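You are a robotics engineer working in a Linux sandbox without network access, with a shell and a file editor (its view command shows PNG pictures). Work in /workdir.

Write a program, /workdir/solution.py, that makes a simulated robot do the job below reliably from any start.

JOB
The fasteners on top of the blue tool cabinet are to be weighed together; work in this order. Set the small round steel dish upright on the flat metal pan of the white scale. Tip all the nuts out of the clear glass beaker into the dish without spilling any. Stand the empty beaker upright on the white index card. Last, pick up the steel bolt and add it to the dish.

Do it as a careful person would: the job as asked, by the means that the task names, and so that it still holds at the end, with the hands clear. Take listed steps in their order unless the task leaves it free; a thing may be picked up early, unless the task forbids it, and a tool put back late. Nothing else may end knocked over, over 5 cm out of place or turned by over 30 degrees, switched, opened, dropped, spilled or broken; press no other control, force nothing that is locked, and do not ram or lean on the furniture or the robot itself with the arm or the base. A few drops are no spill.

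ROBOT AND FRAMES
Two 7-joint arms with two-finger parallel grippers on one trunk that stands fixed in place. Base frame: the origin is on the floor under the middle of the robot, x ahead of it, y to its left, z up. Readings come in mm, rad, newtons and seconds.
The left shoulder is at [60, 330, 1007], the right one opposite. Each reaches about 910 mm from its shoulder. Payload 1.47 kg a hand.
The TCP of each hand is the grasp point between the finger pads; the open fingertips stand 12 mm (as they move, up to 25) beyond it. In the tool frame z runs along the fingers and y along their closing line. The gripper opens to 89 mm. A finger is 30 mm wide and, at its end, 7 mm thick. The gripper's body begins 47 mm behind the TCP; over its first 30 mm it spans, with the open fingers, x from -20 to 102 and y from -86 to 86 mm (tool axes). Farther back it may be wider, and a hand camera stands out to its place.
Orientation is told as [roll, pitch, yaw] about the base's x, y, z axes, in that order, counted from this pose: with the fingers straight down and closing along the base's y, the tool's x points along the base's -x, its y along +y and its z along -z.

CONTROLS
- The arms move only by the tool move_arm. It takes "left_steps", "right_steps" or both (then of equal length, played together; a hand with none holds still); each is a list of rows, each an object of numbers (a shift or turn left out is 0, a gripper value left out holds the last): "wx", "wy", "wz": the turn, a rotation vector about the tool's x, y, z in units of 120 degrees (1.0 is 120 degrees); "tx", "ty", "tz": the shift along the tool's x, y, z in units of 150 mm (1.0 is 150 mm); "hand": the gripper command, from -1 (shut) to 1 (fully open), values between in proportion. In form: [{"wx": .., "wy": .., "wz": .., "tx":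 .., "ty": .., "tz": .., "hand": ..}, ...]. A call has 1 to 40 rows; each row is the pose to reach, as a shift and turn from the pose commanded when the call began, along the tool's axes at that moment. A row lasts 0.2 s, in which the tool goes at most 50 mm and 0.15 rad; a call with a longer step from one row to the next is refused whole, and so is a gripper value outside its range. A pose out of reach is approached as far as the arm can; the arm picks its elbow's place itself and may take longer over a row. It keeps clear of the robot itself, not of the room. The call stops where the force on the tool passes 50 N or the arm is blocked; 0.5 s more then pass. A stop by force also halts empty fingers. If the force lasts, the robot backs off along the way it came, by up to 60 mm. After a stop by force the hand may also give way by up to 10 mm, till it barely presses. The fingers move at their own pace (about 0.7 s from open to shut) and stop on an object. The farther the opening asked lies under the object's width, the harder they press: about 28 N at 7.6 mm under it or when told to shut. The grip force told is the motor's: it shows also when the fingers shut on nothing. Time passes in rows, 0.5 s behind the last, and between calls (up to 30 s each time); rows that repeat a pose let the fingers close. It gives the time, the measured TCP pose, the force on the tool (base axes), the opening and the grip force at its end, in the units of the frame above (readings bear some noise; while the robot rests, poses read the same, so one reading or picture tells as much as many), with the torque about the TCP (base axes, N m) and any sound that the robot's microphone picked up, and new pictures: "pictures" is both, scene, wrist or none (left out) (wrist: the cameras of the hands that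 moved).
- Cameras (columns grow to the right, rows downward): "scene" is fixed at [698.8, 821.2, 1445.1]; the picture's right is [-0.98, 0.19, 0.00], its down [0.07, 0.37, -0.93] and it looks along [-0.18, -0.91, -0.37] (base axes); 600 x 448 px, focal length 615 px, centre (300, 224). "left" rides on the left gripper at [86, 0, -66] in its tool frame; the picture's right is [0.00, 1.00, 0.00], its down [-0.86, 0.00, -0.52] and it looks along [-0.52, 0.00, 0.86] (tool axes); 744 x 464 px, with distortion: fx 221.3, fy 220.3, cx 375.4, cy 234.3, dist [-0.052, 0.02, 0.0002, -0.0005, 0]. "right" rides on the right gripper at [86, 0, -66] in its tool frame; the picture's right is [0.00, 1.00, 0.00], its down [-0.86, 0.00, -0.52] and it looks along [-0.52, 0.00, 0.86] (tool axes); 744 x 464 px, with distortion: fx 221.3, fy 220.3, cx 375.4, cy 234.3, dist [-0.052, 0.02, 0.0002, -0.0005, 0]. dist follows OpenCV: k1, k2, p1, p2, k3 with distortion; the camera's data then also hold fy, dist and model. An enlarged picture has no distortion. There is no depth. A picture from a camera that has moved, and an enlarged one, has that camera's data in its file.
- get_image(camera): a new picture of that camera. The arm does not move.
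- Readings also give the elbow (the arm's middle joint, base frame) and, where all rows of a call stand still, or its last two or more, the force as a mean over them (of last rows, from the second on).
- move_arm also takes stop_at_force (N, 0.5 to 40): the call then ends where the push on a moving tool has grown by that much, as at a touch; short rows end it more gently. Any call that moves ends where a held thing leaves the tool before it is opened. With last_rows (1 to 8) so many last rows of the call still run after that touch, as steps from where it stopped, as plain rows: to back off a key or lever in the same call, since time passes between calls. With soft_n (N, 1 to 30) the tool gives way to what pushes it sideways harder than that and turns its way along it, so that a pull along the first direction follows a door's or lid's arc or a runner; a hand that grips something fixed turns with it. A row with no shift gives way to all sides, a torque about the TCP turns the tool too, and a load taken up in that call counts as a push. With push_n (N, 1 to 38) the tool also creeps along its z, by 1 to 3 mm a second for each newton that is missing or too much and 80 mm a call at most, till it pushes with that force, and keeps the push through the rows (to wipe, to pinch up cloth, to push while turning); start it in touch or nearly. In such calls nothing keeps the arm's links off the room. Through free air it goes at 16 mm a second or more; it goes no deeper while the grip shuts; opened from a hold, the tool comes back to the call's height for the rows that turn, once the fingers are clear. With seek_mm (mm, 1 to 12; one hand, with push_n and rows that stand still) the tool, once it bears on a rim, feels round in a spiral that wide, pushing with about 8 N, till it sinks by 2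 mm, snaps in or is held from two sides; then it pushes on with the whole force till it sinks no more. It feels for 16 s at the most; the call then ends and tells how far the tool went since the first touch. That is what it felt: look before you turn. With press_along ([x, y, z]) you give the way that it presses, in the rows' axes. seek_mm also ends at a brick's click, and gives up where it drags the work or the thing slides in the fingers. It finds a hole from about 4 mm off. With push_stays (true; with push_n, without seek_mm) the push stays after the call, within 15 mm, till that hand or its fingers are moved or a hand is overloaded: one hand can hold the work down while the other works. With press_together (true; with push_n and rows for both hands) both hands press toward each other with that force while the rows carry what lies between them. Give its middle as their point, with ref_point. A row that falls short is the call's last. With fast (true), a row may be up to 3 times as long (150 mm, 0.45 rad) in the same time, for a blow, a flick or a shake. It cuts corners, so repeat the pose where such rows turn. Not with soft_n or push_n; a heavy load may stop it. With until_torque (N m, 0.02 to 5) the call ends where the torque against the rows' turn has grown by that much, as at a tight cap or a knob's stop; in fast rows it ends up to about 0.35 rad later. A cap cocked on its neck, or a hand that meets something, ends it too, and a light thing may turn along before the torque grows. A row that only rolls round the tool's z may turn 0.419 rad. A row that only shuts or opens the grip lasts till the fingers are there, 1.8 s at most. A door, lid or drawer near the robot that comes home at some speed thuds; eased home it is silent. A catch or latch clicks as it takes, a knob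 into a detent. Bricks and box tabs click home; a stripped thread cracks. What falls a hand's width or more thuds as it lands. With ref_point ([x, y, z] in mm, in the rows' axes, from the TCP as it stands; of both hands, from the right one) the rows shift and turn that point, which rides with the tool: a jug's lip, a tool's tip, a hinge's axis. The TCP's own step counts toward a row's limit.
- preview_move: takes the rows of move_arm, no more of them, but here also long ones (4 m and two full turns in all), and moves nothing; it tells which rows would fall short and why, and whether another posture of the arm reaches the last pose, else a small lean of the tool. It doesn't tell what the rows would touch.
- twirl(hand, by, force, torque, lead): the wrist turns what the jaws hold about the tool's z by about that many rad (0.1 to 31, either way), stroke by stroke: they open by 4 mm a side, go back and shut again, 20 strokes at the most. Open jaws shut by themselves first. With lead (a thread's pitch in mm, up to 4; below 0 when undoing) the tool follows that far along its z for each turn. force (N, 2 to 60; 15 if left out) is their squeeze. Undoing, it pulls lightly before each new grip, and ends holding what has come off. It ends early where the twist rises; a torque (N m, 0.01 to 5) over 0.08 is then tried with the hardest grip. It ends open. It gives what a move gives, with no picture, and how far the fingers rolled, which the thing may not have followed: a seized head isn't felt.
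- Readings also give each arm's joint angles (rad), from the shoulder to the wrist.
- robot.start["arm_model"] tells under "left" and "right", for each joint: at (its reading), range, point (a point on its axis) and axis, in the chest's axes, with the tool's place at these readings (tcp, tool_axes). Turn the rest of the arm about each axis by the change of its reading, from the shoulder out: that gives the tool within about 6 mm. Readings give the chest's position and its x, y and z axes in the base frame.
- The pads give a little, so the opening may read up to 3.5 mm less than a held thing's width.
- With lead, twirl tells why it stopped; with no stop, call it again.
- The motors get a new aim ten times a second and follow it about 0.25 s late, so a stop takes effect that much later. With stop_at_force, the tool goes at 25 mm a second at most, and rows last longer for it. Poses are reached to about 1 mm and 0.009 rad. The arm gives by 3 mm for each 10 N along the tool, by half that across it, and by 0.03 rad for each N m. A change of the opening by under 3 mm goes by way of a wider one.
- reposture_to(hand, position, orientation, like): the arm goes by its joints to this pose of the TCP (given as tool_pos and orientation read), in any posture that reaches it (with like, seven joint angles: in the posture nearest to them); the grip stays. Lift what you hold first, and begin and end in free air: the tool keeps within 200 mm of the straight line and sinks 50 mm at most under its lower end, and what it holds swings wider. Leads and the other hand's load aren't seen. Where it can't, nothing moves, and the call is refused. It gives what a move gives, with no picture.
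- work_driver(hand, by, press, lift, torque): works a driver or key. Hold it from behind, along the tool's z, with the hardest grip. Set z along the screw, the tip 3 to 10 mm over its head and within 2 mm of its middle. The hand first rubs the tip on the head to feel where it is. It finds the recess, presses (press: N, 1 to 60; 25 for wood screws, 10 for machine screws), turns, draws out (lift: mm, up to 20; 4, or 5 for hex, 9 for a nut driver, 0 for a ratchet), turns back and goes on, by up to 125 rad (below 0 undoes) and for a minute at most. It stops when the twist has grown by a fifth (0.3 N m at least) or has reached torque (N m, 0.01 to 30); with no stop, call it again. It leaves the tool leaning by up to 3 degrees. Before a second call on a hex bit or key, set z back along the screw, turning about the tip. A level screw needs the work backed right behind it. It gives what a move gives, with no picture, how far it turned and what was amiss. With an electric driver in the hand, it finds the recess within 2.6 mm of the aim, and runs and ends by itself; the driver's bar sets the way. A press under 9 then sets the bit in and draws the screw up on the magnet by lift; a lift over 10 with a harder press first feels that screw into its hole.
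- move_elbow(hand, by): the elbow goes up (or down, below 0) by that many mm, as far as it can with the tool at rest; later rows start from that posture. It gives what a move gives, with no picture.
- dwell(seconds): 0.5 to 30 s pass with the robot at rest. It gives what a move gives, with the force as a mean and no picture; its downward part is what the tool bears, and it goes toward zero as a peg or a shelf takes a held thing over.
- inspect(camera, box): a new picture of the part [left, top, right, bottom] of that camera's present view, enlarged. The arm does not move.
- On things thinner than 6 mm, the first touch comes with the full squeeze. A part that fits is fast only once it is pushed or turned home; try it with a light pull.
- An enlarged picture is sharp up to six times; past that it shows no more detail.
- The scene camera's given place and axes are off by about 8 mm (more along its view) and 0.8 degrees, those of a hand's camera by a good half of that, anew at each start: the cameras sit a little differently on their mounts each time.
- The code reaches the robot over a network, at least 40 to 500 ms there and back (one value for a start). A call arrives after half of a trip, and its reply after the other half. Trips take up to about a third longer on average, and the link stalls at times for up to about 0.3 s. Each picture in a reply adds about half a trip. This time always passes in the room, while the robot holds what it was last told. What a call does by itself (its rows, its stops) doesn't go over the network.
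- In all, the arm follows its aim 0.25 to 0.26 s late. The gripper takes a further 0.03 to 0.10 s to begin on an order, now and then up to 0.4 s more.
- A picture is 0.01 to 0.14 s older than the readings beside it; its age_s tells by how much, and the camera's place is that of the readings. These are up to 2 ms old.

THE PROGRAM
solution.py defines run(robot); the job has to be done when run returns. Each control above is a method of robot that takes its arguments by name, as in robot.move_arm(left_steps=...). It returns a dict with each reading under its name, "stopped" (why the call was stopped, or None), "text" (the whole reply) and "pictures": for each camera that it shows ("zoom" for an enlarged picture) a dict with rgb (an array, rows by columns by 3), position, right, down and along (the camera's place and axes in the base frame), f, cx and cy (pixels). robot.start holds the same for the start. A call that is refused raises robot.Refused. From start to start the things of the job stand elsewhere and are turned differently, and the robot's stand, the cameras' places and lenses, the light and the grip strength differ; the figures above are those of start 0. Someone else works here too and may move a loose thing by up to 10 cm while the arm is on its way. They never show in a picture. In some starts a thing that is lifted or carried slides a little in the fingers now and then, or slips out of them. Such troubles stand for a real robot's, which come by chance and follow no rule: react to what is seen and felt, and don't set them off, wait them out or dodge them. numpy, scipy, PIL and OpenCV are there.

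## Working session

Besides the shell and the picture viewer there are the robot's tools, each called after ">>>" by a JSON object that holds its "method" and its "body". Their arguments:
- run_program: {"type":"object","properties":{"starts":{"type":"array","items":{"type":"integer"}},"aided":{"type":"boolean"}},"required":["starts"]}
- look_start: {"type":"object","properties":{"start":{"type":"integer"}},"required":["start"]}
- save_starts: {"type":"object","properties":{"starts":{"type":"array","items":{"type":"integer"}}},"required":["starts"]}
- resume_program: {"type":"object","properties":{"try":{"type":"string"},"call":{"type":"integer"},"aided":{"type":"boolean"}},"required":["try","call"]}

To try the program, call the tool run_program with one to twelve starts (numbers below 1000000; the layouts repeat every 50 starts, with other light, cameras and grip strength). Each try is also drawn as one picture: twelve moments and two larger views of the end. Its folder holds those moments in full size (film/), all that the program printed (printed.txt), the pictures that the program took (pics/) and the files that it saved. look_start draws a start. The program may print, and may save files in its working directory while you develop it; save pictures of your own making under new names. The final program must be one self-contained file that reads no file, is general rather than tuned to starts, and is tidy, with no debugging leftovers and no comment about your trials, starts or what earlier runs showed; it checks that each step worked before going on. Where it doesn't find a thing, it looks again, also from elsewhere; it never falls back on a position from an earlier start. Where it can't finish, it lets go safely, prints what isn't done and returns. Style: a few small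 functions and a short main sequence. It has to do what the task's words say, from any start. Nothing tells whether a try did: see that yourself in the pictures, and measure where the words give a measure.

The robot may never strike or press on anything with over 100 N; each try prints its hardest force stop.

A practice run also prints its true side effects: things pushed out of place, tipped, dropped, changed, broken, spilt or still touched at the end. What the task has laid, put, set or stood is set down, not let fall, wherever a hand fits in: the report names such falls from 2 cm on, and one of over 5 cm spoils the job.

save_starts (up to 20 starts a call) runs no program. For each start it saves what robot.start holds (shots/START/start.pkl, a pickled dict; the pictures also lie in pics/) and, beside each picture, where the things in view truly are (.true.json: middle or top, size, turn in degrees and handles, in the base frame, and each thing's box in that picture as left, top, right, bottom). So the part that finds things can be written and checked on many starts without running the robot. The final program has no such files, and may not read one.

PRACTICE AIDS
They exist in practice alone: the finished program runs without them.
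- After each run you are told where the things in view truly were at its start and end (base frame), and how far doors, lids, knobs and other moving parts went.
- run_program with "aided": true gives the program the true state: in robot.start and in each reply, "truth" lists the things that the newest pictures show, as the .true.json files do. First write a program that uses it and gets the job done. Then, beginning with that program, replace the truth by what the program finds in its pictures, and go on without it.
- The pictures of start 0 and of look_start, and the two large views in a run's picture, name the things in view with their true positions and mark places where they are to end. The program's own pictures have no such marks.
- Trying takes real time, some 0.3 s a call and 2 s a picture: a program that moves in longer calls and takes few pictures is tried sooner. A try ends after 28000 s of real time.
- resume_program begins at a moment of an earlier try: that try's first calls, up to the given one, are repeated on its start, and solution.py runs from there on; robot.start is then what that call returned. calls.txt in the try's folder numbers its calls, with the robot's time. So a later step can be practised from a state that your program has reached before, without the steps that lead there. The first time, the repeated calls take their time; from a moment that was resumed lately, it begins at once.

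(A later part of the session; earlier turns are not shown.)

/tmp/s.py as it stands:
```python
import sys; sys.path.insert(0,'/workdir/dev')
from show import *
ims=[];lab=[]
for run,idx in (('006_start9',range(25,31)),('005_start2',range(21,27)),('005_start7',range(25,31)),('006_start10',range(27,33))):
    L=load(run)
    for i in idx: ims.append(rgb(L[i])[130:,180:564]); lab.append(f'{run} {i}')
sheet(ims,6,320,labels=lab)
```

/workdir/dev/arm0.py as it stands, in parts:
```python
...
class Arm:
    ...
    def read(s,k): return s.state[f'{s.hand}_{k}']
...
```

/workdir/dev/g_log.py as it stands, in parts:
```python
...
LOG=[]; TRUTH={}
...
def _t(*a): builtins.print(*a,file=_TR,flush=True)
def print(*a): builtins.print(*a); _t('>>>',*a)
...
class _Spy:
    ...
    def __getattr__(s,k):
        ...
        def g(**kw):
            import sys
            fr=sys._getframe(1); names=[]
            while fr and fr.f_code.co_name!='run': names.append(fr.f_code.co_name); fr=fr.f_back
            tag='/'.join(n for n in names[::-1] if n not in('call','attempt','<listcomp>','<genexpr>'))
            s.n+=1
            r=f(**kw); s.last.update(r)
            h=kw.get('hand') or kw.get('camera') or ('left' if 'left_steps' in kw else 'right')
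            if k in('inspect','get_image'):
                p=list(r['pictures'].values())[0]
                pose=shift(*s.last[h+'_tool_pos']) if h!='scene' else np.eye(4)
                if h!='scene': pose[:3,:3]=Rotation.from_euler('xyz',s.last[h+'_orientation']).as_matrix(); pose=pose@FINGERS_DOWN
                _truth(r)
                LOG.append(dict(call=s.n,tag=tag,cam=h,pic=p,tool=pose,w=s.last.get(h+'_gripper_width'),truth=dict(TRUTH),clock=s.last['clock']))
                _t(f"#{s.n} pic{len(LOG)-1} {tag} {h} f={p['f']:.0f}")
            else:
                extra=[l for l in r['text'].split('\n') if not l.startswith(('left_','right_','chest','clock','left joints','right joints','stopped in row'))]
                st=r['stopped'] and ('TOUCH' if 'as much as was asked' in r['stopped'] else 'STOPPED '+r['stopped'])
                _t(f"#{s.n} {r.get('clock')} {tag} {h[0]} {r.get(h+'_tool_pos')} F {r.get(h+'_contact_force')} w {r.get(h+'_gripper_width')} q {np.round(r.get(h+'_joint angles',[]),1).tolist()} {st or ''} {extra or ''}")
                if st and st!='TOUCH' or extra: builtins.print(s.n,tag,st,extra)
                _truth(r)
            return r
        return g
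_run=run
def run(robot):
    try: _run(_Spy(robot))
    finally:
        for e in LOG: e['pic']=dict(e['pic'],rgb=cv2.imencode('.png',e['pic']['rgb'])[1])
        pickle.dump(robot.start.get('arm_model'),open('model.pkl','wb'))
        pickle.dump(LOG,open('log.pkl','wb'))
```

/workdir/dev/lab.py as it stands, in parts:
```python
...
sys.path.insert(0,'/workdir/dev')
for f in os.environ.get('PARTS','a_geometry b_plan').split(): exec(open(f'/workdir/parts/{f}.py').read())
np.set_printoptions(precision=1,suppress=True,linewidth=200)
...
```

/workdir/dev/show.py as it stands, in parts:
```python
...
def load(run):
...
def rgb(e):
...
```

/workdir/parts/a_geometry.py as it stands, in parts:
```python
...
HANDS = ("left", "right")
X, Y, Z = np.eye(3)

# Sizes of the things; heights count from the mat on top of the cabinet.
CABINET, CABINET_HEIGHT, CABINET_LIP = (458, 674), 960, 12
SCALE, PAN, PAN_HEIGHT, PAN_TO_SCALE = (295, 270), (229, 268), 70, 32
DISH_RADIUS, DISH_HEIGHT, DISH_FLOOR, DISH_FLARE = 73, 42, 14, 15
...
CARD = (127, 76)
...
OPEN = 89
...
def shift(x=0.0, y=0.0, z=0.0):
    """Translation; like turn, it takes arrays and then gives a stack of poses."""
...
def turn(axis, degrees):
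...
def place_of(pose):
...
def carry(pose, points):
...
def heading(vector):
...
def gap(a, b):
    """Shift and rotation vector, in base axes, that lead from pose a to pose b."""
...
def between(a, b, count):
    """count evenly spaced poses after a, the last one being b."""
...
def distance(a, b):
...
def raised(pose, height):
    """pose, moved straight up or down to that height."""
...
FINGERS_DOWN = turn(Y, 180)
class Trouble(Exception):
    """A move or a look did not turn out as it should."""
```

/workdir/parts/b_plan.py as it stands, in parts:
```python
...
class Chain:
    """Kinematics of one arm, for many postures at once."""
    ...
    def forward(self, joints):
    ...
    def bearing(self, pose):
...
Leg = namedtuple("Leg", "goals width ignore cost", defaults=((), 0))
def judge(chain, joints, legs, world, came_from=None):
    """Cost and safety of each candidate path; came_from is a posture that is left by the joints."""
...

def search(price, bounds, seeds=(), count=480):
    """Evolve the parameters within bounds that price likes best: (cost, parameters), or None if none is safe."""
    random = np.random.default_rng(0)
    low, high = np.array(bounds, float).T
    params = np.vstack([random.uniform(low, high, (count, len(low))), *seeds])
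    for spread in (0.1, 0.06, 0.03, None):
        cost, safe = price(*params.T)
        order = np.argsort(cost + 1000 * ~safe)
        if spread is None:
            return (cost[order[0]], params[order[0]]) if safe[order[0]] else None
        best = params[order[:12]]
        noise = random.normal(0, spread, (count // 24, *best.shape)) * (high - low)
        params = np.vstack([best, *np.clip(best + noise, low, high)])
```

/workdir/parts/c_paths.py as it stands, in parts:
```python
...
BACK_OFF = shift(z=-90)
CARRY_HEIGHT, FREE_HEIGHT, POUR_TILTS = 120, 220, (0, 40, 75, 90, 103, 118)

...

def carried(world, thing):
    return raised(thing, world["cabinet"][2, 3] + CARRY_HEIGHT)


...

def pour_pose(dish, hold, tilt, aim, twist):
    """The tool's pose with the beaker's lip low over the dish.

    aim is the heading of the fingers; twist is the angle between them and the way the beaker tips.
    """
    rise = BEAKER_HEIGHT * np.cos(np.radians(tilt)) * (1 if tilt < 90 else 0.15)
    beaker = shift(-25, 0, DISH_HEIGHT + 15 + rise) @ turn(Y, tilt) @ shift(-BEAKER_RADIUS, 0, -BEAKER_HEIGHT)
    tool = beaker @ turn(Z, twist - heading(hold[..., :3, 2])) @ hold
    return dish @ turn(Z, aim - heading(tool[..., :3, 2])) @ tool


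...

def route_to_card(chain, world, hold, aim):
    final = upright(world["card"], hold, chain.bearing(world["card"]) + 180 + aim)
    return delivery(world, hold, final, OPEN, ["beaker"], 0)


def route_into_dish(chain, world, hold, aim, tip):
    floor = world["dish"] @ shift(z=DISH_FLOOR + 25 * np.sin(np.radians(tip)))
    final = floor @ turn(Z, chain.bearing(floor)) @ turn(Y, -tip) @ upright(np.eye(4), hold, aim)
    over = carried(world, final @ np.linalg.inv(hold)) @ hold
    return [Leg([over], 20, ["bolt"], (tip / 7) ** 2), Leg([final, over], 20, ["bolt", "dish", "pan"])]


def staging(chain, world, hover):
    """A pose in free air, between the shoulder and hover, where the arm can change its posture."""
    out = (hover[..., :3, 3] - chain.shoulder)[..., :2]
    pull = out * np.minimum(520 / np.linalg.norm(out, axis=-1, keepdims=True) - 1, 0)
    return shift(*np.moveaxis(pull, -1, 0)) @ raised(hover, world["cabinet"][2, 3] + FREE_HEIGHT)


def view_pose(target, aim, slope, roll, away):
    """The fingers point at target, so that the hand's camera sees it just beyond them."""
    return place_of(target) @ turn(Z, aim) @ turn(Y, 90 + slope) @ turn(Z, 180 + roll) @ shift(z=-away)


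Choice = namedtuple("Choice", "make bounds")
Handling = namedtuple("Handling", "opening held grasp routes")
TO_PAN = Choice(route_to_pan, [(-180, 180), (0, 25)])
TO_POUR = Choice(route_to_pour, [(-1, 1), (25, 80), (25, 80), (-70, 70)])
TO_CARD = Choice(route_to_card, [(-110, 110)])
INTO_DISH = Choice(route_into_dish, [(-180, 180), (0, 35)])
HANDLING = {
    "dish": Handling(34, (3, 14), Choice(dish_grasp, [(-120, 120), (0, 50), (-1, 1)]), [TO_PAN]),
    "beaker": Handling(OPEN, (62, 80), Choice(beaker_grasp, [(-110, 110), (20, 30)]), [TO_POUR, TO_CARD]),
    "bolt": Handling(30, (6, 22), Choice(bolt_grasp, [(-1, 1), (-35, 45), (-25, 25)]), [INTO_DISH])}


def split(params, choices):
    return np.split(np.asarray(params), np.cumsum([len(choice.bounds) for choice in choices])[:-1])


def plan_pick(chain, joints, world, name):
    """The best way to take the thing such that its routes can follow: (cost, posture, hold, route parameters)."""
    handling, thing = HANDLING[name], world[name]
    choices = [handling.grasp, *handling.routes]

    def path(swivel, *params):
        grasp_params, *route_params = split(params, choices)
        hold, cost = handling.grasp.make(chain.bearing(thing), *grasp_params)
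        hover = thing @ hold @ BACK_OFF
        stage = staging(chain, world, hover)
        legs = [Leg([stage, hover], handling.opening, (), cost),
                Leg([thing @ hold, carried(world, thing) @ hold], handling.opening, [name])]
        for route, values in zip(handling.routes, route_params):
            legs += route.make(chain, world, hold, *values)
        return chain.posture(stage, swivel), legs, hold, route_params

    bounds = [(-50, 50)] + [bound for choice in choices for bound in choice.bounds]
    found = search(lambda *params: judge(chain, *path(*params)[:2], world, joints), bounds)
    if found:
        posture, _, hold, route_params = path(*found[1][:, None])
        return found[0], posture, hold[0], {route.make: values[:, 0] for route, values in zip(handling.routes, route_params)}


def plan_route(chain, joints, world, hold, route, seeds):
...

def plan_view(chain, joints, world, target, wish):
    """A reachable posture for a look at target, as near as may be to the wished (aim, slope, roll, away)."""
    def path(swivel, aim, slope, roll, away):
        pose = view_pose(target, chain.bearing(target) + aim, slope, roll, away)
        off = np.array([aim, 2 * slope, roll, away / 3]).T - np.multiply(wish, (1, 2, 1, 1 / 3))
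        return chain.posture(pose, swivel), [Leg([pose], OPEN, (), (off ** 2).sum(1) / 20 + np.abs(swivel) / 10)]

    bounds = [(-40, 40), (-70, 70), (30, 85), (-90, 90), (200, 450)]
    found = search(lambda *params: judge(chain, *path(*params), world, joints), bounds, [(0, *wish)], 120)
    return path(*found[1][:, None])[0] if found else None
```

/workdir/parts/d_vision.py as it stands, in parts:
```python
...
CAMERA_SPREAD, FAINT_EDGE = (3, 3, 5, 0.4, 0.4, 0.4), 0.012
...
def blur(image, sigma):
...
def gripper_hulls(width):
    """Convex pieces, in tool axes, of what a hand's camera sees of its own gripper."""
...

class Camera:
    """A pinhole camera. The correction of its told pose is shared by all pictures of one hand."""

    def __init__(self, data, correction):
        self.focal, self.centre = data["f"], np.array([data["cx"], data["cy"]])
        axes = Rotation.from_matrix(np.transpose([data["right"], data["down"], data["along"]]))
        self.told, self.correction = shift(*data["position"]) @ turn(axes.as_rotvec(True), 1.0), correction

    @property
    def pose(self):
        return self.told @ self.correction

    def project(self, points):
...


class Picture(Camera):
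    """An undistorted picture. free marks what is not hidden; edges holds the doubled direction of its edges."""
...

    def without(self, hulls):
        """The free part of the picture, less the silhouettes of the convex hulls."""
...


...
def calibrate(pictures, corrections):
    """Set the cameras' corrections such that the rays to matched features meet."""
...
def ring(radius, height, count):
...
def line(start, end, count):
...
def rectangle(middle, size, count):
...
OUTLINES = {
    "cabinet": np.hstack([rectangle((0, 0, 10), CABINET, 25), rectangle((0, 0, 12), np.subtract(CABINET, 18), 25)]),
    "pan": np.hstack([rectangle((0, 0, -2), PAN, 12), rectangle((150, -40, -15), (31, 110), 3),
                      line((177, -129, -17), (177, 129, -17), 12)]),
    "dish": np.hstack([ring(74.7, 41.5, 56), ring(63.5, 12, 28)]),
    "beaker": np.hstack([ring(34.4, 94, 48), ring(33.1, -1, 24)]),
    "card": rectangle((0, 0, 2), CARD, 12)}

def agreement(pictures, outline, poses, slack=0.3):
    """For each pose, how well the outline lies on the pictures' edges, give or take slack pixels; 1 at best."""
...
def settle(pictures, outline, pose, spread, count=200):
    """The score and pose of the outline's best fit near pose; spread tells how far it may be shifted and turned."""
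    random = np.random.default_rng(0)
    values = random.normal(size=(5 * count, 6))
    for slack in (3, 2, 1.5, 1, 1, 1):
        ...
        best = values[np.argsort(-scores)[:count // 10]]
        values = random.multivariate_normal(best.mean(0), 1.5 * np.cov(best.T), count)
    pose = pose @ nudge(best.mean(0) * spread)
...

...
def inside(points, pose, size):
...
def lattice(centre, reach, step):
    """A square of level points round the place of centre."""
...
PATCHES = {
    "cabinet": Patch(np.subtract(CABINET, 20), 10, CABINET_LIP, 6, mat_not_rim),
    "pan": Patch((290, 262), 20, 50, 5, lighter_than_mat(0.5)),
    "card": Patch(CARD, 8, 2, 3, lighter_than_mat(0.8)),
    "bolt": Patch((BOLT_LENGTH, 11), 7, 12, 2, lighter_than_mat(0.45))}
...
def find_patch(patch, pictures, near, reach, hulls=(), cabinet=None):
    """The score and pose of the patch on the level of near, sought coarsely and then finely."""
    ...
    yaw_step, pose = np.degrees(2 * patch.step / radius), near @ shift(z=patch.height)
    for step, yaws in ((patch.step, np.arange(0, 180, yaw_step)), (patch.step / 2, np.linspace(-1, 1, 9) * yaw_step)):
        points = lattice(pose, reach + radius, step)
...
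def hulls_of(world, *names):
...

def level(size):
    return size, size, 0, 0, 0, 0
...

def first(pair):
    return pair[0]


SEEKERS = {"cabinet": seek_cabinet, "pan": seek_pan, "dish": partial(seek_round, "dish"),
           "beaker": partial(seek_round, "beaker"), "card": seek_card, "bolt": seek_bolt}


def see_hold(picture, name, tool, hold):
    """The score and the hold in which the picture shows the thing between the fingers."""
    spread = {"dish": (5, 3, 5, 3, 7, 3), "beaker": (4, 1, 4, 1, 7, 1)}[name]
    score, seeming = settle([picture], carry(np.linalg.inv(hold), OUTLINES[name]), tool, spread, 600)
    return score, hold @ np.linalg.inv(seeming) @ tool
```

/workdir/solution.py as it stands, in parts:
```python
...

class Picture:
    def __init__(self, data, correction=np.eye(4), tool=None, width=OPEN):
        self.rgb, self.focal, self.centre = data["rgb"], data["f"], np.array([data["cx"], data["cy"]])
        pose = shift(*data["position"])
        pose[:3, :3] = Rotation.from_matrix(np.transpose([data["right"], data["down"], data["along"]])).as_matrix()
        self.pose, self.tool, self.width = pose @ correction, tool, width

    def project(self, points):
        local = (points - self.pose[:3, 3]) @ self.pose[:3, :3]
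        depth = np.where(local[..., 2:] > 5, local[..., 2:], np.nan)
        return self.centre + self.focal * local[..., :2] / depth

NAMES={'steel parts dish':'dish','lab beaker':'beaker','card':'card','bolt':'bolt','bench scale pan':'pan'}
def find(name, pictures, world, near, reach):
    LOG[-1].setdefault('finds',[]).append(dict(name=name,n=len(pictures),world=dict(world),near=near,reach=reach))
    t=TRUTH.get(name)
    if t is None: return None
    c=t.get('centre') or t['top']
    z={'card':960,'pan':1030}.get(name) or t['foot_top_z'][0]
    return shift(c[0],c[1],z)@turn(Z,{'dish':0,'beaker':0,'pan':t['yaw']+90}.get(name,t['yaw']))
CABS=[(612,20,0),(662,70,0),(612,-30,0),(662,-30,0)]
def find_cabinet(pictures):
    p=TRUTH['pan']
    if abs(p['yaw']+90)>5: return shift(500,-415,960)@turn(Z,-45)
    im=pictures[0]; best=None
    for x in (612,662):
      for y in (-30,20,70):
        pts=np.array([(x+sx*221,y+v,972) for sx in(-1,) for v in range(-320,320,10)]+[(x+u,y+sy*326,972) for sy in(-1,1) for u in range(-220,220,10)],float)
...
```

View /tmp/m.png

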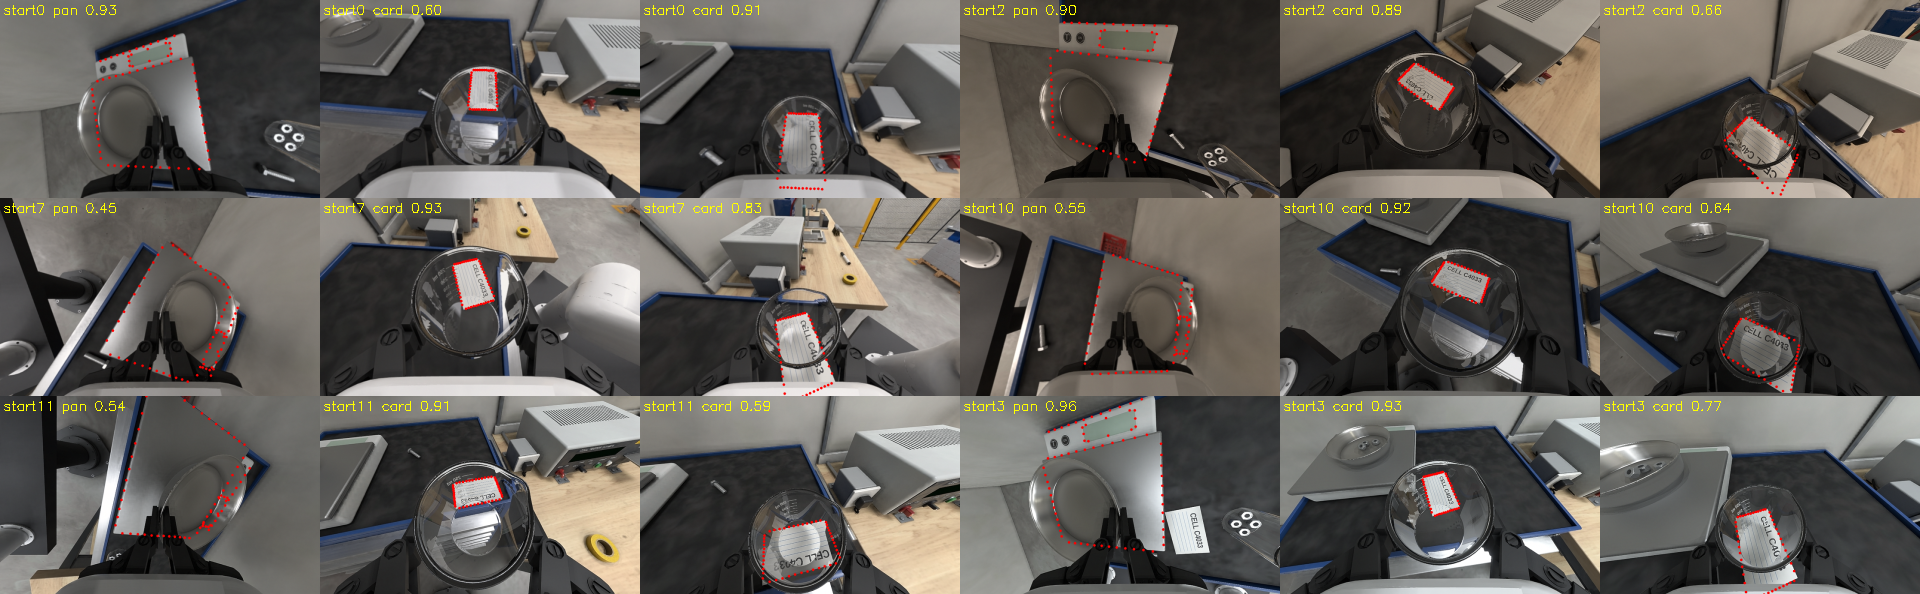

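```bash
cd /workdir && mkdir -p old && cp -r parts old/parts_v1 && python3 - <<'EOF'
import re
def sub(path, a, b, count=1):
    s=open(path).read(); assert a in s,(path,a); open(path,'w').write(s.replace(a,b) if count==0 else s.replace(a,b,count))
A,B,C,D=('parts/%s.py'%n for n in ('a_geometry','b_plan','c_paths','d_vision'))
sub(A,"# Sizes of the things; heights count from the mat on top of the cabinet.\nCABINET, CABINET_HEIGHT, CABINET_LIP = (458, 674), 960, 12",
      "# Sizes of the things. MAT is the height of the cabinet's top; the other heights count from a thing's foot.\nCABINET, CABINET_LIP, MAT = (458, 674), 12, 960")
sub(A,"X, Y, Z = np.eye(3)\n","X, Y, Z = np.eye(3)\nRANDOM = np.random.default_rng(0)\n")
sub(A,'''    """A move or a look did not turn out as it should."""
''','''    """A move or a look did not turn out as it should."""


class Lost(Exception):
    """A thing is not to be seen from anywhere."""
''')
sub(B,"def search(price, bounds, seeds=(), count=480):","def search(price, bounds, seeds=(), count=480):")
sub(B,"    random = np.random.default_rng(0)\n","")
sub(B,"random.uniform","RANDOM.uniform"); sub(B,"random.normal","RANDOM.normal")

# ---- paths
sub(C,"CARRY_HEIGHT, FREE_HEIGHT, POUR_TILTS = 120, 220, (0, 40, 75, 90, 103, 118)","CARRY_HEIGHT, FREE_HEIGHT, POUR_TILTS = MAT + 130, MAT + 220, (0, 40, 75, 90, 103, 118)")
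s=open(C).read()
a=s.index("def carried("); b=s.index("def pour_pose(")
s=s[:a]+'''def carried(tool, hold):
    """The tool's pose straight above, with the held thing at the height at which it is carried."""
    return raised(tool @ np.linalg.inv(hold), CARRY_HEIGHT) @ hold


def upright(spot, hold, aim):
    """The tool's pose with the held thing upright on spot and the closing line across the heading aim."""
    return place_of(spot) @ turn(Z, aim + 90 - heading(hold[..., :3, 1])) @ hold


def route_to_pan(chain, world, hold, aim, short):
    spot = place_of(world["pan"]) @ turn(Z, chain.bearing(world["pan"])) @ shift(-short)
    final = upright(spot, hold, chain.bearing(spot) + aim)
    return [Leg([carried(final, hold), final, final @ BACK_OFF], 34, ["dish"], short * 0.3)]


'''+s[b:]
a=s.index("def route_to_card("); b=s.index("def view_pose(")
s=s[:a]+'''def route_to_card(chain, world, hold, aim):
    """By way of a place short of the card, from where the camera sees all of it."""
    aim = aim + chain.bearing(world["card"])
    final = upright(world["card"], hold, aim + 180)
    short = upright(place_of(world["card"]) @ turn(Z, aim) @ shift(-120), hold, aim + 180)
    return [Leg([carried(short, hold), carried(final, hold), final, final @ BACK_OFF], OPEN, ["beaker"])]


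def route_into_dish(chain, world, hold, aim, tip):
    floor = world["dish"] @ shift(z=DISH_FLOOR + 25 * np.sin(np.radians(tip)))
    final = floor @ turn(Z, chain.bearing(floor)) @ turn(Y, -tip) @ upright(np.eye(4), hold, aim)
    over = shift(z=65) @ final
    return [Leg([over], 20, ["bolt"], (tip / 7) ** 2), Leg([final, over], 20, ["bolt", "dish", "pan"])]


def staging(chain, hover):
    """A pose in free air, between the shoulder and hover, where the arm can change its posture."""
    out = (hover[..., :3, 3] - chain.shoulder)[..., :2]
    pull = out * np.minimum(520 / np.linalg.norm(out, axis=-1, keepdims=True) - 1, 0)
    return shift(*np.moveaxis(pull, -1, 0)) @ raised(hover, FREE_HEIGHT)


'''+s[b:]
a=s.index("Choice = namedtuple"); b=s.index("def plan_view(")
s=s[:a]+'''Choice = namedtuple("Choice", "make bounds")
TO_PAN = Choice(route_to_pan, ((-180, 180), (0, 25)))
TO_POUR = Choice(route_to_pour, ((-1, 1), (25, 80), (25, 80), (-70, 70)))
TO_CARD = Choice(route_to_card, ((-110, 110),))
INTO_DISH = Choice(route_into_dish, ((-180, 180), (0, 35)))

Handling = namedtuple("Handling", "opening held grasp")
HANDLING = {
    "dish": Handling(34, (3, 14), Choice(dish_grasp, ((-120, 120), (0, 50), (-1, 1)))),
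    "beaker": Handling(OPEN, (62, 80), Choice(beaker_grasp, ((-110, 110), (20, 30)))),
    "bolt": Handling(28, (6, 22), Choice(bolt_grasp, ((-1, 1), (-35, 45), (-25, 25))))}

Plan = namedtuple("Plan", "cost posture hold variants")


def plan_pick(chain, joints, world, name, routes):
    """The best way to take the thing such that the routes can follow, or None."""
    handling, thing = HANDLING[name], world[name]
    choices = [handling.grasp, *routes]

    def path(swivel, *params):
        variants = dict(zip(choices, np.split(params, np.cumsum([len(choice.bounds) for choice in choices]))))
        hold, cost = handling.grasp.make(chain.bearing(thing), *variants[handling.grasp])
        grasp = thing @ hold
        stage = staging(chain, grasp @ BACK_OFF)
        legs = [Leg([stage, grasp @ BACK_OFF], handling.opening, (), cost),
                Leg([grasp, carried(grasp, hold)], handling.opening, [name])]
        for route in routes:
            legs += route.make(chain, world, hold, *variants[route])
        return chain.posture(stage, swivel), legs, hold, variants

    bounds = [(-50, 50)] + [bound for choice in choices for bound in choice.bounds]
    found = search(lambda *params: judge(chain, *path(*params)[:2], world, joints), bounds)
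    if found:
        posture, _, hold, variants = path(*found[1][:, None])
        return Plan(found[0], posture, hold[0], {route: variants[route][:, 0] for route in routes})


'''+s[b:]
open(C,'w').write(s)

# ---- vision
s=open(D).read()
a=s.index("class Camera:"); b=s.index("    def without(")
s=s[:a]+'''class Picture:
    """An undistorted picture from a hand's camera, whose told pose is off by the hand's correction.

    free marks what is not hidden; edges holds the doubled direction of the edges, whatever their contrast.
    """

    def __init__(self, data, correction, hidden):
        self.rgb, self.focal, self.centre = data["rgb"], data["f"], np.array([data["cx"], data["cy"]])
        axes = Rotation.from_matrix(np.transpose([data["right"], data["down"], data["along"]]))
        self.told, self.correction = shift(*data["position"]) @ turn(axes.as_rotvec(True), 1.0), correction
        self.free = np.ones(self.rgb.shape[:2], np.float32)
        self.free = self.without(hidden)
        gray = blur(self.rgb.mean(2, dtype=np.float32), 0.7) + 15
        dx, dy = (cv2.Sobel(gray, -1, *order, scale=1 / 8) for order in ((1, 0), (0, 1)))
        energy = blur(dx * dx + dy * dy, 1)
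        energy += 2 * np.median(energy) + (FAINT_EDGE * blur(gray, 3)) ** 2
        self.edges = blur(np.dstack([dx * dx - dy * dy, 2 * dx * dy]), 1) / energy[..., None]

    @property
    def pose(self):
        return self.told @ self.correction

    def project(self, points):
        local = carry(np.linalg.inv(self.pose), points)
        return self.centre + self.focal * local[..., :2] / np.where(local[..., 2:] > 5, local[..., 2:], np.nan)

'''+s[b:]
s=s.replace('''    "card": rectangle((0, 0, 2), CARD, 12)}''','''    "card": rectangle((0, 0, 2), CARD, 12),
    "bolt": np.hstack([line((-24, side, 9), (24, side, 9), 10) for side in (-5, 5)]),
    "nut": np.hstack([ring(4.5, 11, 14), ring(9.3, 11, 14)])}''')
s=s.replace('''    random = np.random.default_rng(0)
    values = random.normal''','''    values = RANDOM.normal''').replace("random.multivariate_normal","RANDOM.multivariate_normal")
s=s.replace("((patch.step, np.arange(0, 180, yaw_step)), (patch.step / 2, np.linspace(-1, 1, 9) * yaw_step))","((patch.step, np.arange(-90, 90, yaw_step)), (patch.step / 2, np.linspace(-1, 1, 9) * yaw_step))")
a=s.index("def level(size)")
s=s[:a]+'''def first(pair):
    return pair[0]


def sweep(pictures, outline, poses, slack):
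    """The score and the one of many poses at which the outline fits best."""
    scores = np.concatenate([agreement(pictures, outline, part, slack) for part in np.array_split(poses, 4)])
    return scores.max(), poses[scores.argmax()]


def disc(radius, step):
    """Level shifts that fill a circle."""
    spots = lattice(np.eye(4), radius, step).reshape(-1, 3)
    return shift(*spots[np.linalg.norm(spots, axis=1) <= radius].T)


def seek_cabinet(pictures, world, near, reach):
    score, pose = find_patch(PATCHES["cabinet"], pictures, near, reach)
    pose = pose @ turn(Z, 180.0 * (pose[:2, 0] @ pose[:2, 3] < 0))
    return score, settle(pictures, OUTLINES["cabinet"], pose, (4, 4, 0, 0, 0, 0.5))[1]


def seek_pan(pictures, world, near, reach):
    body = find_patch(PATCHES["pan"], pictures, raised(near, MAT), reach, (), world["cabinet"])[1]
    poses = [body @ turn(Z, yaw) @ shift(-PAN_TO_SCALE, 0, PAN_HEIGHT) for yaw in (0, 90, 180, 270)]
    return max((settle(pictures, OUTLINES["pan"], pose, (10, 10, 0, 0, 0, 1.5), 100) for pose in poses), key=first)


def seek_round(name, pictures, world, near, reach):
    """A round thing that stands upright on the mat or the pan."""
    spots = lattice(raised(near, MAT), reach, 2 + reach / 130).reshape(-1, 3)
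    spots = spots[inside(spots, world["cabinet"], np.subtract(CABINET, 60))]
    spots[inside(spots, world["pan"], PAN), 2] += PAN_HEIGHT
    pose = sweep(pictures, OUTLINES[name][:, ::2], shift(*spots.T), 1.5)[1]
    return settle(pictures, OUTLINES[name], pose, (2, 2, 0, 0, 0, 0), 100)


def seek_card(pictures, world, near, reach):
    patch = find_patch(PATCHES["card"], pictures, near, reach, hulls_of(world, "pan", "dish"), world["cabinet"])[1]
    poses = [patch, world["card"]] if "card" in world else [patch]
    return max((settle(pictures, OUTLINES["card"], pose, (2, 2, 0, 0, 0, 1.5), 100) for pose in poses), key=first)


def seek_bolt_on_mat(pictures, world, near, reach):
    hulls = hulls_of(world, "pan", "dish", "beaker", "card")
    return find_patch(PATCHES["bolt"], pictures, raised(near, MAT), reach, hulls, world["cabinet"])


def seek_bolt_in_dish(pictures, world, near, reach):
    poses = world["dish"] @ shift(z=DISH_FLOOR) @ disc(40, 1.5)[:, None] @ turn(Z, np.arange(0, 180, 6))
    return sweep(pictures, OUTLINES["bolt"], poses.reshape(-1, 4, 4), 1)


# For each thing the ways to seek it, with the least score that counts as a find.
SEEKERS = {
    "cabinet": [(seek_cabinet, 0.3)],
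    "pan": [(seek_pan, 0.6)],
    "dish": [(partial(seek_round, "dish"), 0.5)],
    "beaker": [(partial(seek_round, "beaker"), 0.36)],
    "card": [(seek_card, 0.55)],
    "bolt": [(seek_bolt_on_mat, 0.33), (seek_bolt_in_dish, 0.6)]}


def find(name, pictures, world, near, reach):
    """Seek the thing within reach of near and enter its pose in world; tells whether it was found."""
    for seek, least in SEEKERS[name]:
        score, pose = seek(pictures, world, near, reach)
        if score > least:
            world[name] = pose
            return True
    return False


def see_hold(picture, name, tool, hold):
    """The hold in which the picture shows the thing between the fingers; the given one if it shows none."""
    spread = {"dish": (5, 3, 5, 3, 7, 3), "beaker": (4, 1, 4, 1, 7, 1)}[name]
    score, seeming = settle([picture], carry(np.linalg.inv(hold), OUTLINES[name]), tool, spread, 600)
    return hold @ np.linalg.inv(seeming) @ tool if score > 0.5 else hold


def shows_nut(picture, beaker):
    """Whether a nut lies on the bottom of the beaker."""
    return sweep([picture], OUTLINES["nut"], beaker @ disc(26, 1), 0.5)[0] > 0.56
'''
open(D,'w').write(s)
EOF
cat > parts/e_arm.py <<'EOF'


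# ---------------------------------------------------------------- the arms

PARKED = np.array([[-0.75, -0.85, 0, 2.1, 0, 1.6, 0]])
ROW_TIME, TOUCH = 0.2, 3


class Arm:
    """One arm with its camera. load names the held thing, trail the poses by which it has been carried."""

    def __init__(self, robot, hand, readings):
        self.robot, self.hand, self.readings = robot, hand, readings
        self.chain, self.correction = Chain(robot.start, hand), np.eye(4)
        self.load = self.hold = self.variants = self.trail = None

    @property
    def pose(self):
        pose = shift(*self.readings[self.hand + "_tool_pos"])
        pose[:3, :3] = Rotation.from_euler("xyz", self.readings[self.hand + "_orientation"]).as_matrix()
        return pose @ FINGERS_DOWN

    @property
    def joints(self):
        return np.array([self.readings[self.hand + "_joint angles"]])

    @property
    def width(self):
        return self.readings[self.hand + "_gripper_width"]

    def call(self, control, **arguments):
        """Run a control and check the load; tells whether the move ended at the touch that was asked for."""
        reply = control(**arguments)
        self.readings.update(reply)
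        stopped = reply["stopped"] or ""
        if self.load:
            least, most = HANDLING[self.load].held
            if "left the tool" in stopped or not least < self.width < most:
                lost, self.load = self.load, None
                raise Trouble(f"the {lost} is not between the fingers")
        if stopped and "as much as was asked" not in stopped:
            raise Trouble(stopped)
        return bool(stopped)

    def move(self, *goals, speed=100, spin=30, width=None, feel=False):
        """Go through goals at speed mm/s and spin deg/s; with feel, end at a touch and tell whether there was one."""
        poses = [self.pose]
        for goal in goals:
            way, angle = np.linalg.norm(gap(poses[-1], goal), axis=1)
            poses += between(poses[-1], goal, int(max(way / speed, np.degrees(angle) / spin) / ROW_TIME) + 1)
        grip = {} if width is None else {"hand": 2 * width / OPEN - 1}
        guard = {"stop_at_force": TOUCH} if feel else {}
        for row in range(1, len(poses), 40):
            steps = np.linalg.inv(poses[row - 1]) @ np.array(poses[row:row + 40])
            values = np.hstack([steps[:, :3, 3] / 150, Rotation.from_matrix(steps[:, :3, :3]).as_rotvec(True) / 120])
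            rows = [dict(zip(("tx", "ty", "tz", "wx", "wy", "wz"), step), **grip) for step in values.tolist()]
            if self.call(self.robot.move_arm, **{self.hand + "_steps": rows}, **guard):
                return True
        way, angle = np.linalg.norm(gap(self.pose, poses[-1]), axis=1)
        if way > 9 or angle > 0.06:
            raise Trouble(f"the {self.hand} hand fell short of its goal")
        return False

    def grip(self, width, load=None):
        self.load = load
        self.call(self.robot.move_arm, **{self.hand + "_steps": [{"hand": 2 * width / OPEN - 1}]})

    def rise(self):
        """Bring the hand straight up from among the things, then back into free air."""
        if self.pose[2, 3] < FREE_HEIGHT - 20:
            above = raised(self.pose, max(self.pose[2, 3], FREE_HEIGHT - 50))
            self.move(above, staging(self.chain, above), speed=150)

    def take_posture(self, joints):
        if np.abs(joints - self.joints).max() > 0.1:
            pose = self.chain.forward(joints)[0][0]
            angles = Rotation.from_matrix((pose @ FINGERS_DOWN)[:3, :3]).as_euler("xyz")
            self.call(self.robot.reposture_to, hand=self.hand, position=pose[:3, 3].tolist(),
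                      orientation=angles.tolist(), like=joints[0].tolist())

    def look(self):
        """The camera's whole view, taken as an enlargement since that has no distortion."""
        rows, columns = self.robot.start["pictures"][self.hand]["rgb"].shape[:2]
        data = self.robot.inspect(camera=self.hand, box=[0, 0, columns, rows])["pictures"]["zoom"]
        return Picture(data, self.correction, [carry(self.pose, hull) for hull in gripper_hulls(self.width)])

    def review_hold(self):
        """Look how the load has shifted in the fingers; gives the picture."""
        picture = self.look()
        self.hold = see_hold(picture, self.load, self.pose, self.hold)
        return picture

    def route(self, world, choice):
        """The poses of a planned route, for the things' present places and the present hold."""
        legs = choice.make(self.chain, world, self.hold, *self.variants[choice])
        if not judge(self.chain, self.joints, legs, world)[1][0]:
            raise Trouble(f"no clear way on with the {self.load} in hand")
        return [goal for leg in legs for goal in leg.goals]

    def carry_along(self, world, choice):
        """Take the load to the beginning of a route."""
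        goal = self.route(world, choice)[0]
        self.move(goal)
        self.trail.append(goal)
EOF
cat > parts/f_job.py <<'EOF'


# ---------------------------------------------------------------- keeping track

ROUNDS, CHECK_REACH = 12, 130
SURVEY_VIEWS = [(-30, 60, -45, 330), (0, 45, 0, 330), (30, 60, 45, 330), (0, 75, 0, 300)]


class Cell:
    """The robot's arms and what is known of the things: world maps a name to the pose of its foot."""

    def __init__(self, robot):
        readings = dict(robot.start)
        self.arms = [Arm(robot, hand, readings) for hand in HANDS]
        self.world, self.calibrated, self.poured = {}, False, False

    def holder(self, name):
        return next((arm for arm in self.arms if arm.load == name), None)

    def rests(self, name, base, within):
        """Whether the thing has been seen on base, no farther than within from its middle."""
        known = name in self.world and base in self.world and not self.holder(name)
        return known and distance(self.world[name], self.world[base]) < within

    def bring(self, arm, posture):
        """Park the other arm, then give this one the posture."""
        for each in sorted(self.arms, key=lambda each: each is arm):
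            each.rise()
            each.take_posture(posture if each is arm else PARKED)

    def check(self, name, picture):
        """Find a thing round its last known place; tells how far from there it is."""
        before = self.world[name]
        if not find(name, [picture], self.world, before, CHECK_REACH):
            raise Trouble(f"the {name} is not to be seen where it should be")
        return distance(before, self.world[name])


def find_cabinet(cell):
    pictures = []
    for again in range(3):
        for arm in cell.arms:
            if again:
                arm.move(shift(-25, 0, 15) @ arm.pose @ turn(Y, 12))
            pictures.append(arm.look())
        if find("cabinet", pictures, cell.world, shift(400, 0, MAT), 500):
            return
    raise Lost("the cabinet was not found")


def views(cell, target):
    """Pictures of target by both hands, from several sides."""
    for arm in cell.arms:
        for wish in SURVEY_VIEWS:
            posture = plan_view(arm.chain, arm.joints, cell.world, target, wish)
            if posture is not None:
                cell.bring(arm, posture)
                yield arm.look()


def survey(cell):
    """Find all the things on the cabinet, adding views from elsewhere while one is missing."""
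    world, pictures = cell.world, []
    if "cabinet" not in world:
        find_cabinet(cell)
    for side in (0, 150, -150):
        pictures += views(cell, world["cabinet"] @ shift(-40, side))
        if not cell.calibrated:
            calibrate(pictures, [arm.correction for arm in cell.arms])
            cell.calibrated = find("cabinet", pictures, world, world["cabinet"], 30)
        things = ("pan", "dish", "beaker", "card", "bolt")
        missing = next((name for name in things if not find(name, pictures, world, world["cabinet"], 330)), None)
        if not missing:
            return
    world.pop(missing, None)
    raise Lost(f"the {missing} was not found")


# ---------------------------------------------------------------- picking up and setting down

def approach(cell, arm, name, hold):
    """Close in on the thing stage by stage, looking each time that it is still in its place."""
    arm.move(cell.world[name] @ hold @ BACK_OFF, speed=150, width=HANDLING[name].opening)
    for away, allowed in ((55, 15), (28, 10), (8, 8)):
        if cell.check(name, arm.look()) > allowed:
            raise Trouble(f"the {name} is no longer where it was")
        if arm.move(cell.world[name] @ hold @ shift(z=-away), speed=75 if away > 50 else 25, feel=away < 50):
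            raise Trouble(f"the fingers met something on their way to the {name}")
    if name != "bolt":
        arm.move(cell.world[name] @ hold, speed=15, feel=True)
    elif arm.move(shift(z=-5) @ cell.world[name] @ hold, speed=10, feel=True):
        arm.move(shift(z=1) @ arm.pose)
    if cell.check(name, arm.look()) > 12:
        raise Trouble(f"the {name} is not between the open fingers")


def pick_up(cell, name, *routes):
    """Take the thing with the hand that is best placed for it and for the routes; gives that arm."""
    for arm in cell.arms:
        arm.rise()
    plans = {arm: plan for arm in cell.arms if (plan := plan_pick(arm.chain, arm.joints, cell.world, name, routes))}
    if not plans:
        raise Trouble(f"no hand has a clear way to the {name}")
    arm = min(plans, key=lambda arm: plans[arm].cost)
    _, posture, arm.hold, arm.variants = plans[arm]
    cell.bring(arm, posture)
    approach(cell, arm, name, arm.hold)
    arm.trail = [carried(arm.pose, arm.hold)]
    arm.grip(0, name)
    arm.move(arm.trail[0], speed=70)
    return arm


def set_down(cell, arm, over, final, out):
    """Lower the load until it bears on something, let go, and draw the hand back."""
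    name = arm.load
    arm.move(over, shift(z=30) @ final, speed=60)
    if not arm.move(shift(z=-20) @ final, speed=12, feel=True):
        raise Trouble(f"the {name} met no support")
    cell.world[name] = place_of(final @ np.linalg.inv(arm.hold))
    arm.grip(HANDLING[name].opening)
    arm.move(out, speed=75)


def free_hands(cell):
    """Put what is held back where it was taken from, and bring both hands into free air."""
    for arm in cell.arms:
        if arm.load:
            final = cell.world[arm.load] @ arm.hold
            arm.move(raised(arm.pose, max(arm.pose[2, 3], arm.trail[-1][2, 3])))
            while arm.trail[1:]:
                arm.move(arm.trail[-1])
                arm.trail.pop()
            set_down(cell, arm, carried(final, arm.hold), final, shift(z=60) @ final)
        arm.rise()


# ---------------------------------------------------------------- the job

def set_dish_on_scale(cell):
    arm = pick_up(cell, "dish", TO_PAN)
    arm.carry_along(cell.world, TO_PAN)
    arm.review_hold()
    set_down(cell, arm, *arm.route(cell.world, TO_PAN))
    cell.check("dish", arm.look())


def pour_nuts(cell):
    arm = pick_up(cell, "beaker", TO_POUR, TO_CARD)
    arm.review_hold()
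    arm.carry_along(cell.world, TO_POUR)
    for tilt in (1, 2):
        arm.move(arm.route(cell.world, TO_POUR)[tilt])
        moved = cell.check("dish", arm.review_hold())
    if moved > 10 or set_dish_on_scale in steps_left(cell):
        raise Trouble("the dish is no longer where it was")
    poses = arm.route(cell.world, TO_POUR)
    for pose, spin in zip(poses[2:6], (30, 15, 4, 10)):
        arm.move(pose, spin=spin)
    nut_seen = True
    for way_back in (poses[6:-1], poses[-1:]):
        arm.move(*way_back)
        nut_seen &= shows_nut(arm.review_hold(), arm.pose @ np.linalg.inv(arm.hold))
    cell.poured = not nut_seen


def stand_beaker_on_card(cell):
    arm = cell.holder("beaker") or pick_up(cell, "beaker", TO_CARD)
    arm.carry_along(cell.world, TO_CARD)
    cell.check("card", arm.review_hold())
    set_down(cell, arm, *arm.route(cell.world, TO_CARD)[1:])
    picture = arm.look()
    cell.check("beaker", picture)
    cell.check("card", picture)


def add_bolt(cell):
    arm = pick_up(cell, "bolt", INTO_DISH)
    arm.carry_along(cell.world, INTO_DISH)
    cell.check("dish", arm.look())
    set_down(cell, arm, *arm.route(cell.world, INTO_DISH))
    cell.check("bolt", arm.look())


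def steps_left(cell):
    done = {set_dish_on_scale: cell.rests("dish", "pan", 45),
            pour_nuts: cell.poured,
            stand_beaker_on_card: cell.rests("beaker", "card", 15),
            add_bolt: cell.rests("bolt", "dish", 55)}
    return [step for step in done if not done[step]]


def work_round(cell):
    """Look everything over and take the steps that are left; tells whether there were none."""
    free_hands(cell)
    survey(cell)
    steps = steps_left(cell)
    for step in steps:
        step(cell)
        if step in steps_left(cell):
            raise Trouble(f"{step.__name__} has not had its effect")
    return not steps


def run(robot):
    cell = Cell(robot)
    for _ in range(ROUNDS):
        try:
            if work_round(cell):
                break
        except (Trouble, robot.Refused) as trouble:
            print("Looking again:", trouble)
        except Lost as lost:
            print("Giving up:", lost)
            break
    try:
        free_hands(cell)
        cell.bring(None, PARKED)
    except (Trouble, robot.Refused) as trouble:
        print("The hands are not cleared away:", trouble)
    for step in steps_left(cell):
        print("Not done:", step.__name__.replace("_", " "))
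EOF
python3 - <<'EOF'
s=open('/workdir/dev/g_log.py').read()
s=s.replace("""_run=run
""","""_find=find
def find(name,pictures,world,near,reach):
    import time; t0=time.time(); msg=''; ok=False; w0=dict(world)
    for seek,least in SEEKERS[name]:
        score,pose=seek(pictures,world,near,reach)
        msg+=f' {score:.2f} {pose[:3,3].round(0).tolist()} yaw {heading(pose[:3,0]):.0f}'
        if score>least: world[name]=pose; ok=True; break
    t=TRUTH.get(name); err=''
    if t: err=' err %.0f'%np.hypot(*(pose[:2,3]-(t.get('centre') or t['top'])[:2]))
    LOG[-1].setdefault('finds',[]).append(dict(name=name,n=len(pictures),world=w0,near=near,reach=reach,score=score,pose=pose,ok=ok,corr=pictures[-1].correction.copy()))
    _t(f'      find {name} n={len(pictures)}{msg}{err} {"" if ok else "NOT FOUND"} t={time.time()-t0:.1f}')
    return ok
_settle=settle
def settle(*a,**k):
    global _LAST
    _LAST=_settle(*a,**k); return _LAST
_see=see_hold
def see_hold(picture,name,tool,hold):
    h=_see(picture,name,tool,hold); d=h@np.linalg.inv(hold); P=tool@np.linalg.inv(h)
    LOG[-1]['hold']=(name,hold,h,_LAST[0],picture.correction.copy())
    _t(f'      hold {name} {_LAST[0]:.2f} change {gap(hold,h)[0].round(0).tolist()} {np.degrees(gap(hold,h)[1]).round(0).tolist()} foot {P[:3,3].round(0).tolist()} tilt {np.degrees(np.arccos(min(P[2,2],1))):.0f}')
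    return h
def shows_nut(picture,beaker):
    sc=sweep([picture],OUTLINES["nut"],beaker@disc(26,1),0.5)[0]; _t(f'      nut {sc:.2f}'); return sc>0.56
_pp=plan_pick
def plan_pick(chain,joints,world,name,routes):
    p=_pp(chain,joints,world,name,routes)
    LOG[-1].setdefault('plans',[]).append(dict(name=name,world=dict(world),joints=joints,y=chain.shoulder[1]))
    _t(f'      plan {name} y={chain.shoulder[1]:.0f}',p and f'cost {p.cost:.0f} {[v.round(0).tolist() for v in p.variants.values()]}')
    return p
_run=run
""")
s=s.replace("not in('call','attempt','<listcomp>','<genexpr>')","not in('call','work_round','<listcomp>','<genexpr>','move','look')")
s=s.replace("if st and st!='TOUCH' or extra: builtins.print(s.n,tag,st,extra)","if st and st!='TOUCH' and 'left the tool' not in st or extra and not st: builtins.print(s.n,tag,st,extra)")
s=s.replace("pickle.dump(robot.start.get('arm_model'),open('model.pkl','wb'))","pickle.dump({k:robot.start[k] for k in ('arm_model','chest position')},open('model.pkl','wb'))")
open('/workdir/dev/g_log.py','w').write(s)
EOF
cat > dev/mk.sh <<'EOF'
cd /workdir
cat parts/a_geometry.py parts/b_plan.py parts/c_paths.py parts/d_vision.py parts/e_arm.py parts/f_job.py > final.py
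if [ "$1" = final ]; then cp final.py solution.py; else cat final.py dev/g_log.py > solution.py; fi
python3 -m pyflakes final.py 2>/dev/null; python3 -c "import ast;ast.parse(open('solution.py').read())"; wc final.py; awk 'length>120' final.py
EOF
sh dev/mk.sh; grep -n "CABINET_HEIGHT\|world\[\"cabinet\"\]\[2" final.py
```

```text
 1065  5835 48169 final.py
```

```bash
cd /workdir && cat > /tmp/t24.py <<'EOF'
import os; os.environ['PARTS']='a_geometry b_plan c_paths d_vision e_arm f_job'
exec(open('/workdir/dev/lab.py').read())
SV=pickle.load(open('/workdir/dev/survey.pkl','rb'))
st=pickle.load(open('shots/5/start.pkl','rb'))
W=dict(SV['006_start5'][0])
for name,routes in (('dish',[TO_PAN]),('beaker',[TO_POUR,TO_CARD]),('bolt',[INTO_DISH])):
    for h in HANDS:
        ch=Chain(st,h); t=time.time(); p=plan_pick(ch,PARKED,W,name,routes)
        print(name,h,p and (round(p.cost),list(p.variants.values())),'%.1f'%(time.time()-t))
        if p and name=='beaker':
            legs=TO_CARD.make(ch,W,p.hold,*p.variants[TO_CARD])
            for g in legs[0].goals: print('   ',g[:3,3],g[:3,2])
    if name=='dish': W['dish']=place_of(W['pan'])
    if name=='beaker': W['beaker']=place_of(W['card'])
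EOF
OMP_NUM_THREADS=1 python3 /tmp/t24.py
```

```text
dish left (12, [array([107.9,   0.3])]) 2.5
dish right (13, [array([152.6,   2.5])]) 2.3
beaker left (25, [array([ 0.9, 36.5, 25. , 70. ]), array([53.4])]) 6.2
    [ 401.6 -241.6 1152. ] [ 0.9  0.  -0.3]
    [ 521.4 -235.4 1152. ] [ 0.9  0.  -0.3]
    [ 521.4 -235.4 1022. ] [ 0.9  0.  -0.3]
    [ 436.9 -239.8 1052.8] [ 0.9  0.  -0.3]
beaker right (53, [array([ 0.4, 51.8, 27.9, 17.5]), array([41.7])]) 6.2
    [ 451.4 -335.2 1152. ] [ 0.6  0.8 -0.3]
    [ 523.4 -239.1 1152. ] [ 0.6  0.8 -0.3]
    [ 523.4 -239.1 1022. ] [ 0.6  0.8 -0.3]
    [ 472.7 -306.8 1052.8] [ 0.6  0.8 -0.3]
bolt left (18, [array([-111.7,    2.8])]) 2.0
bolt right (21, [array([179.5,   9. ])]) 2.0
```

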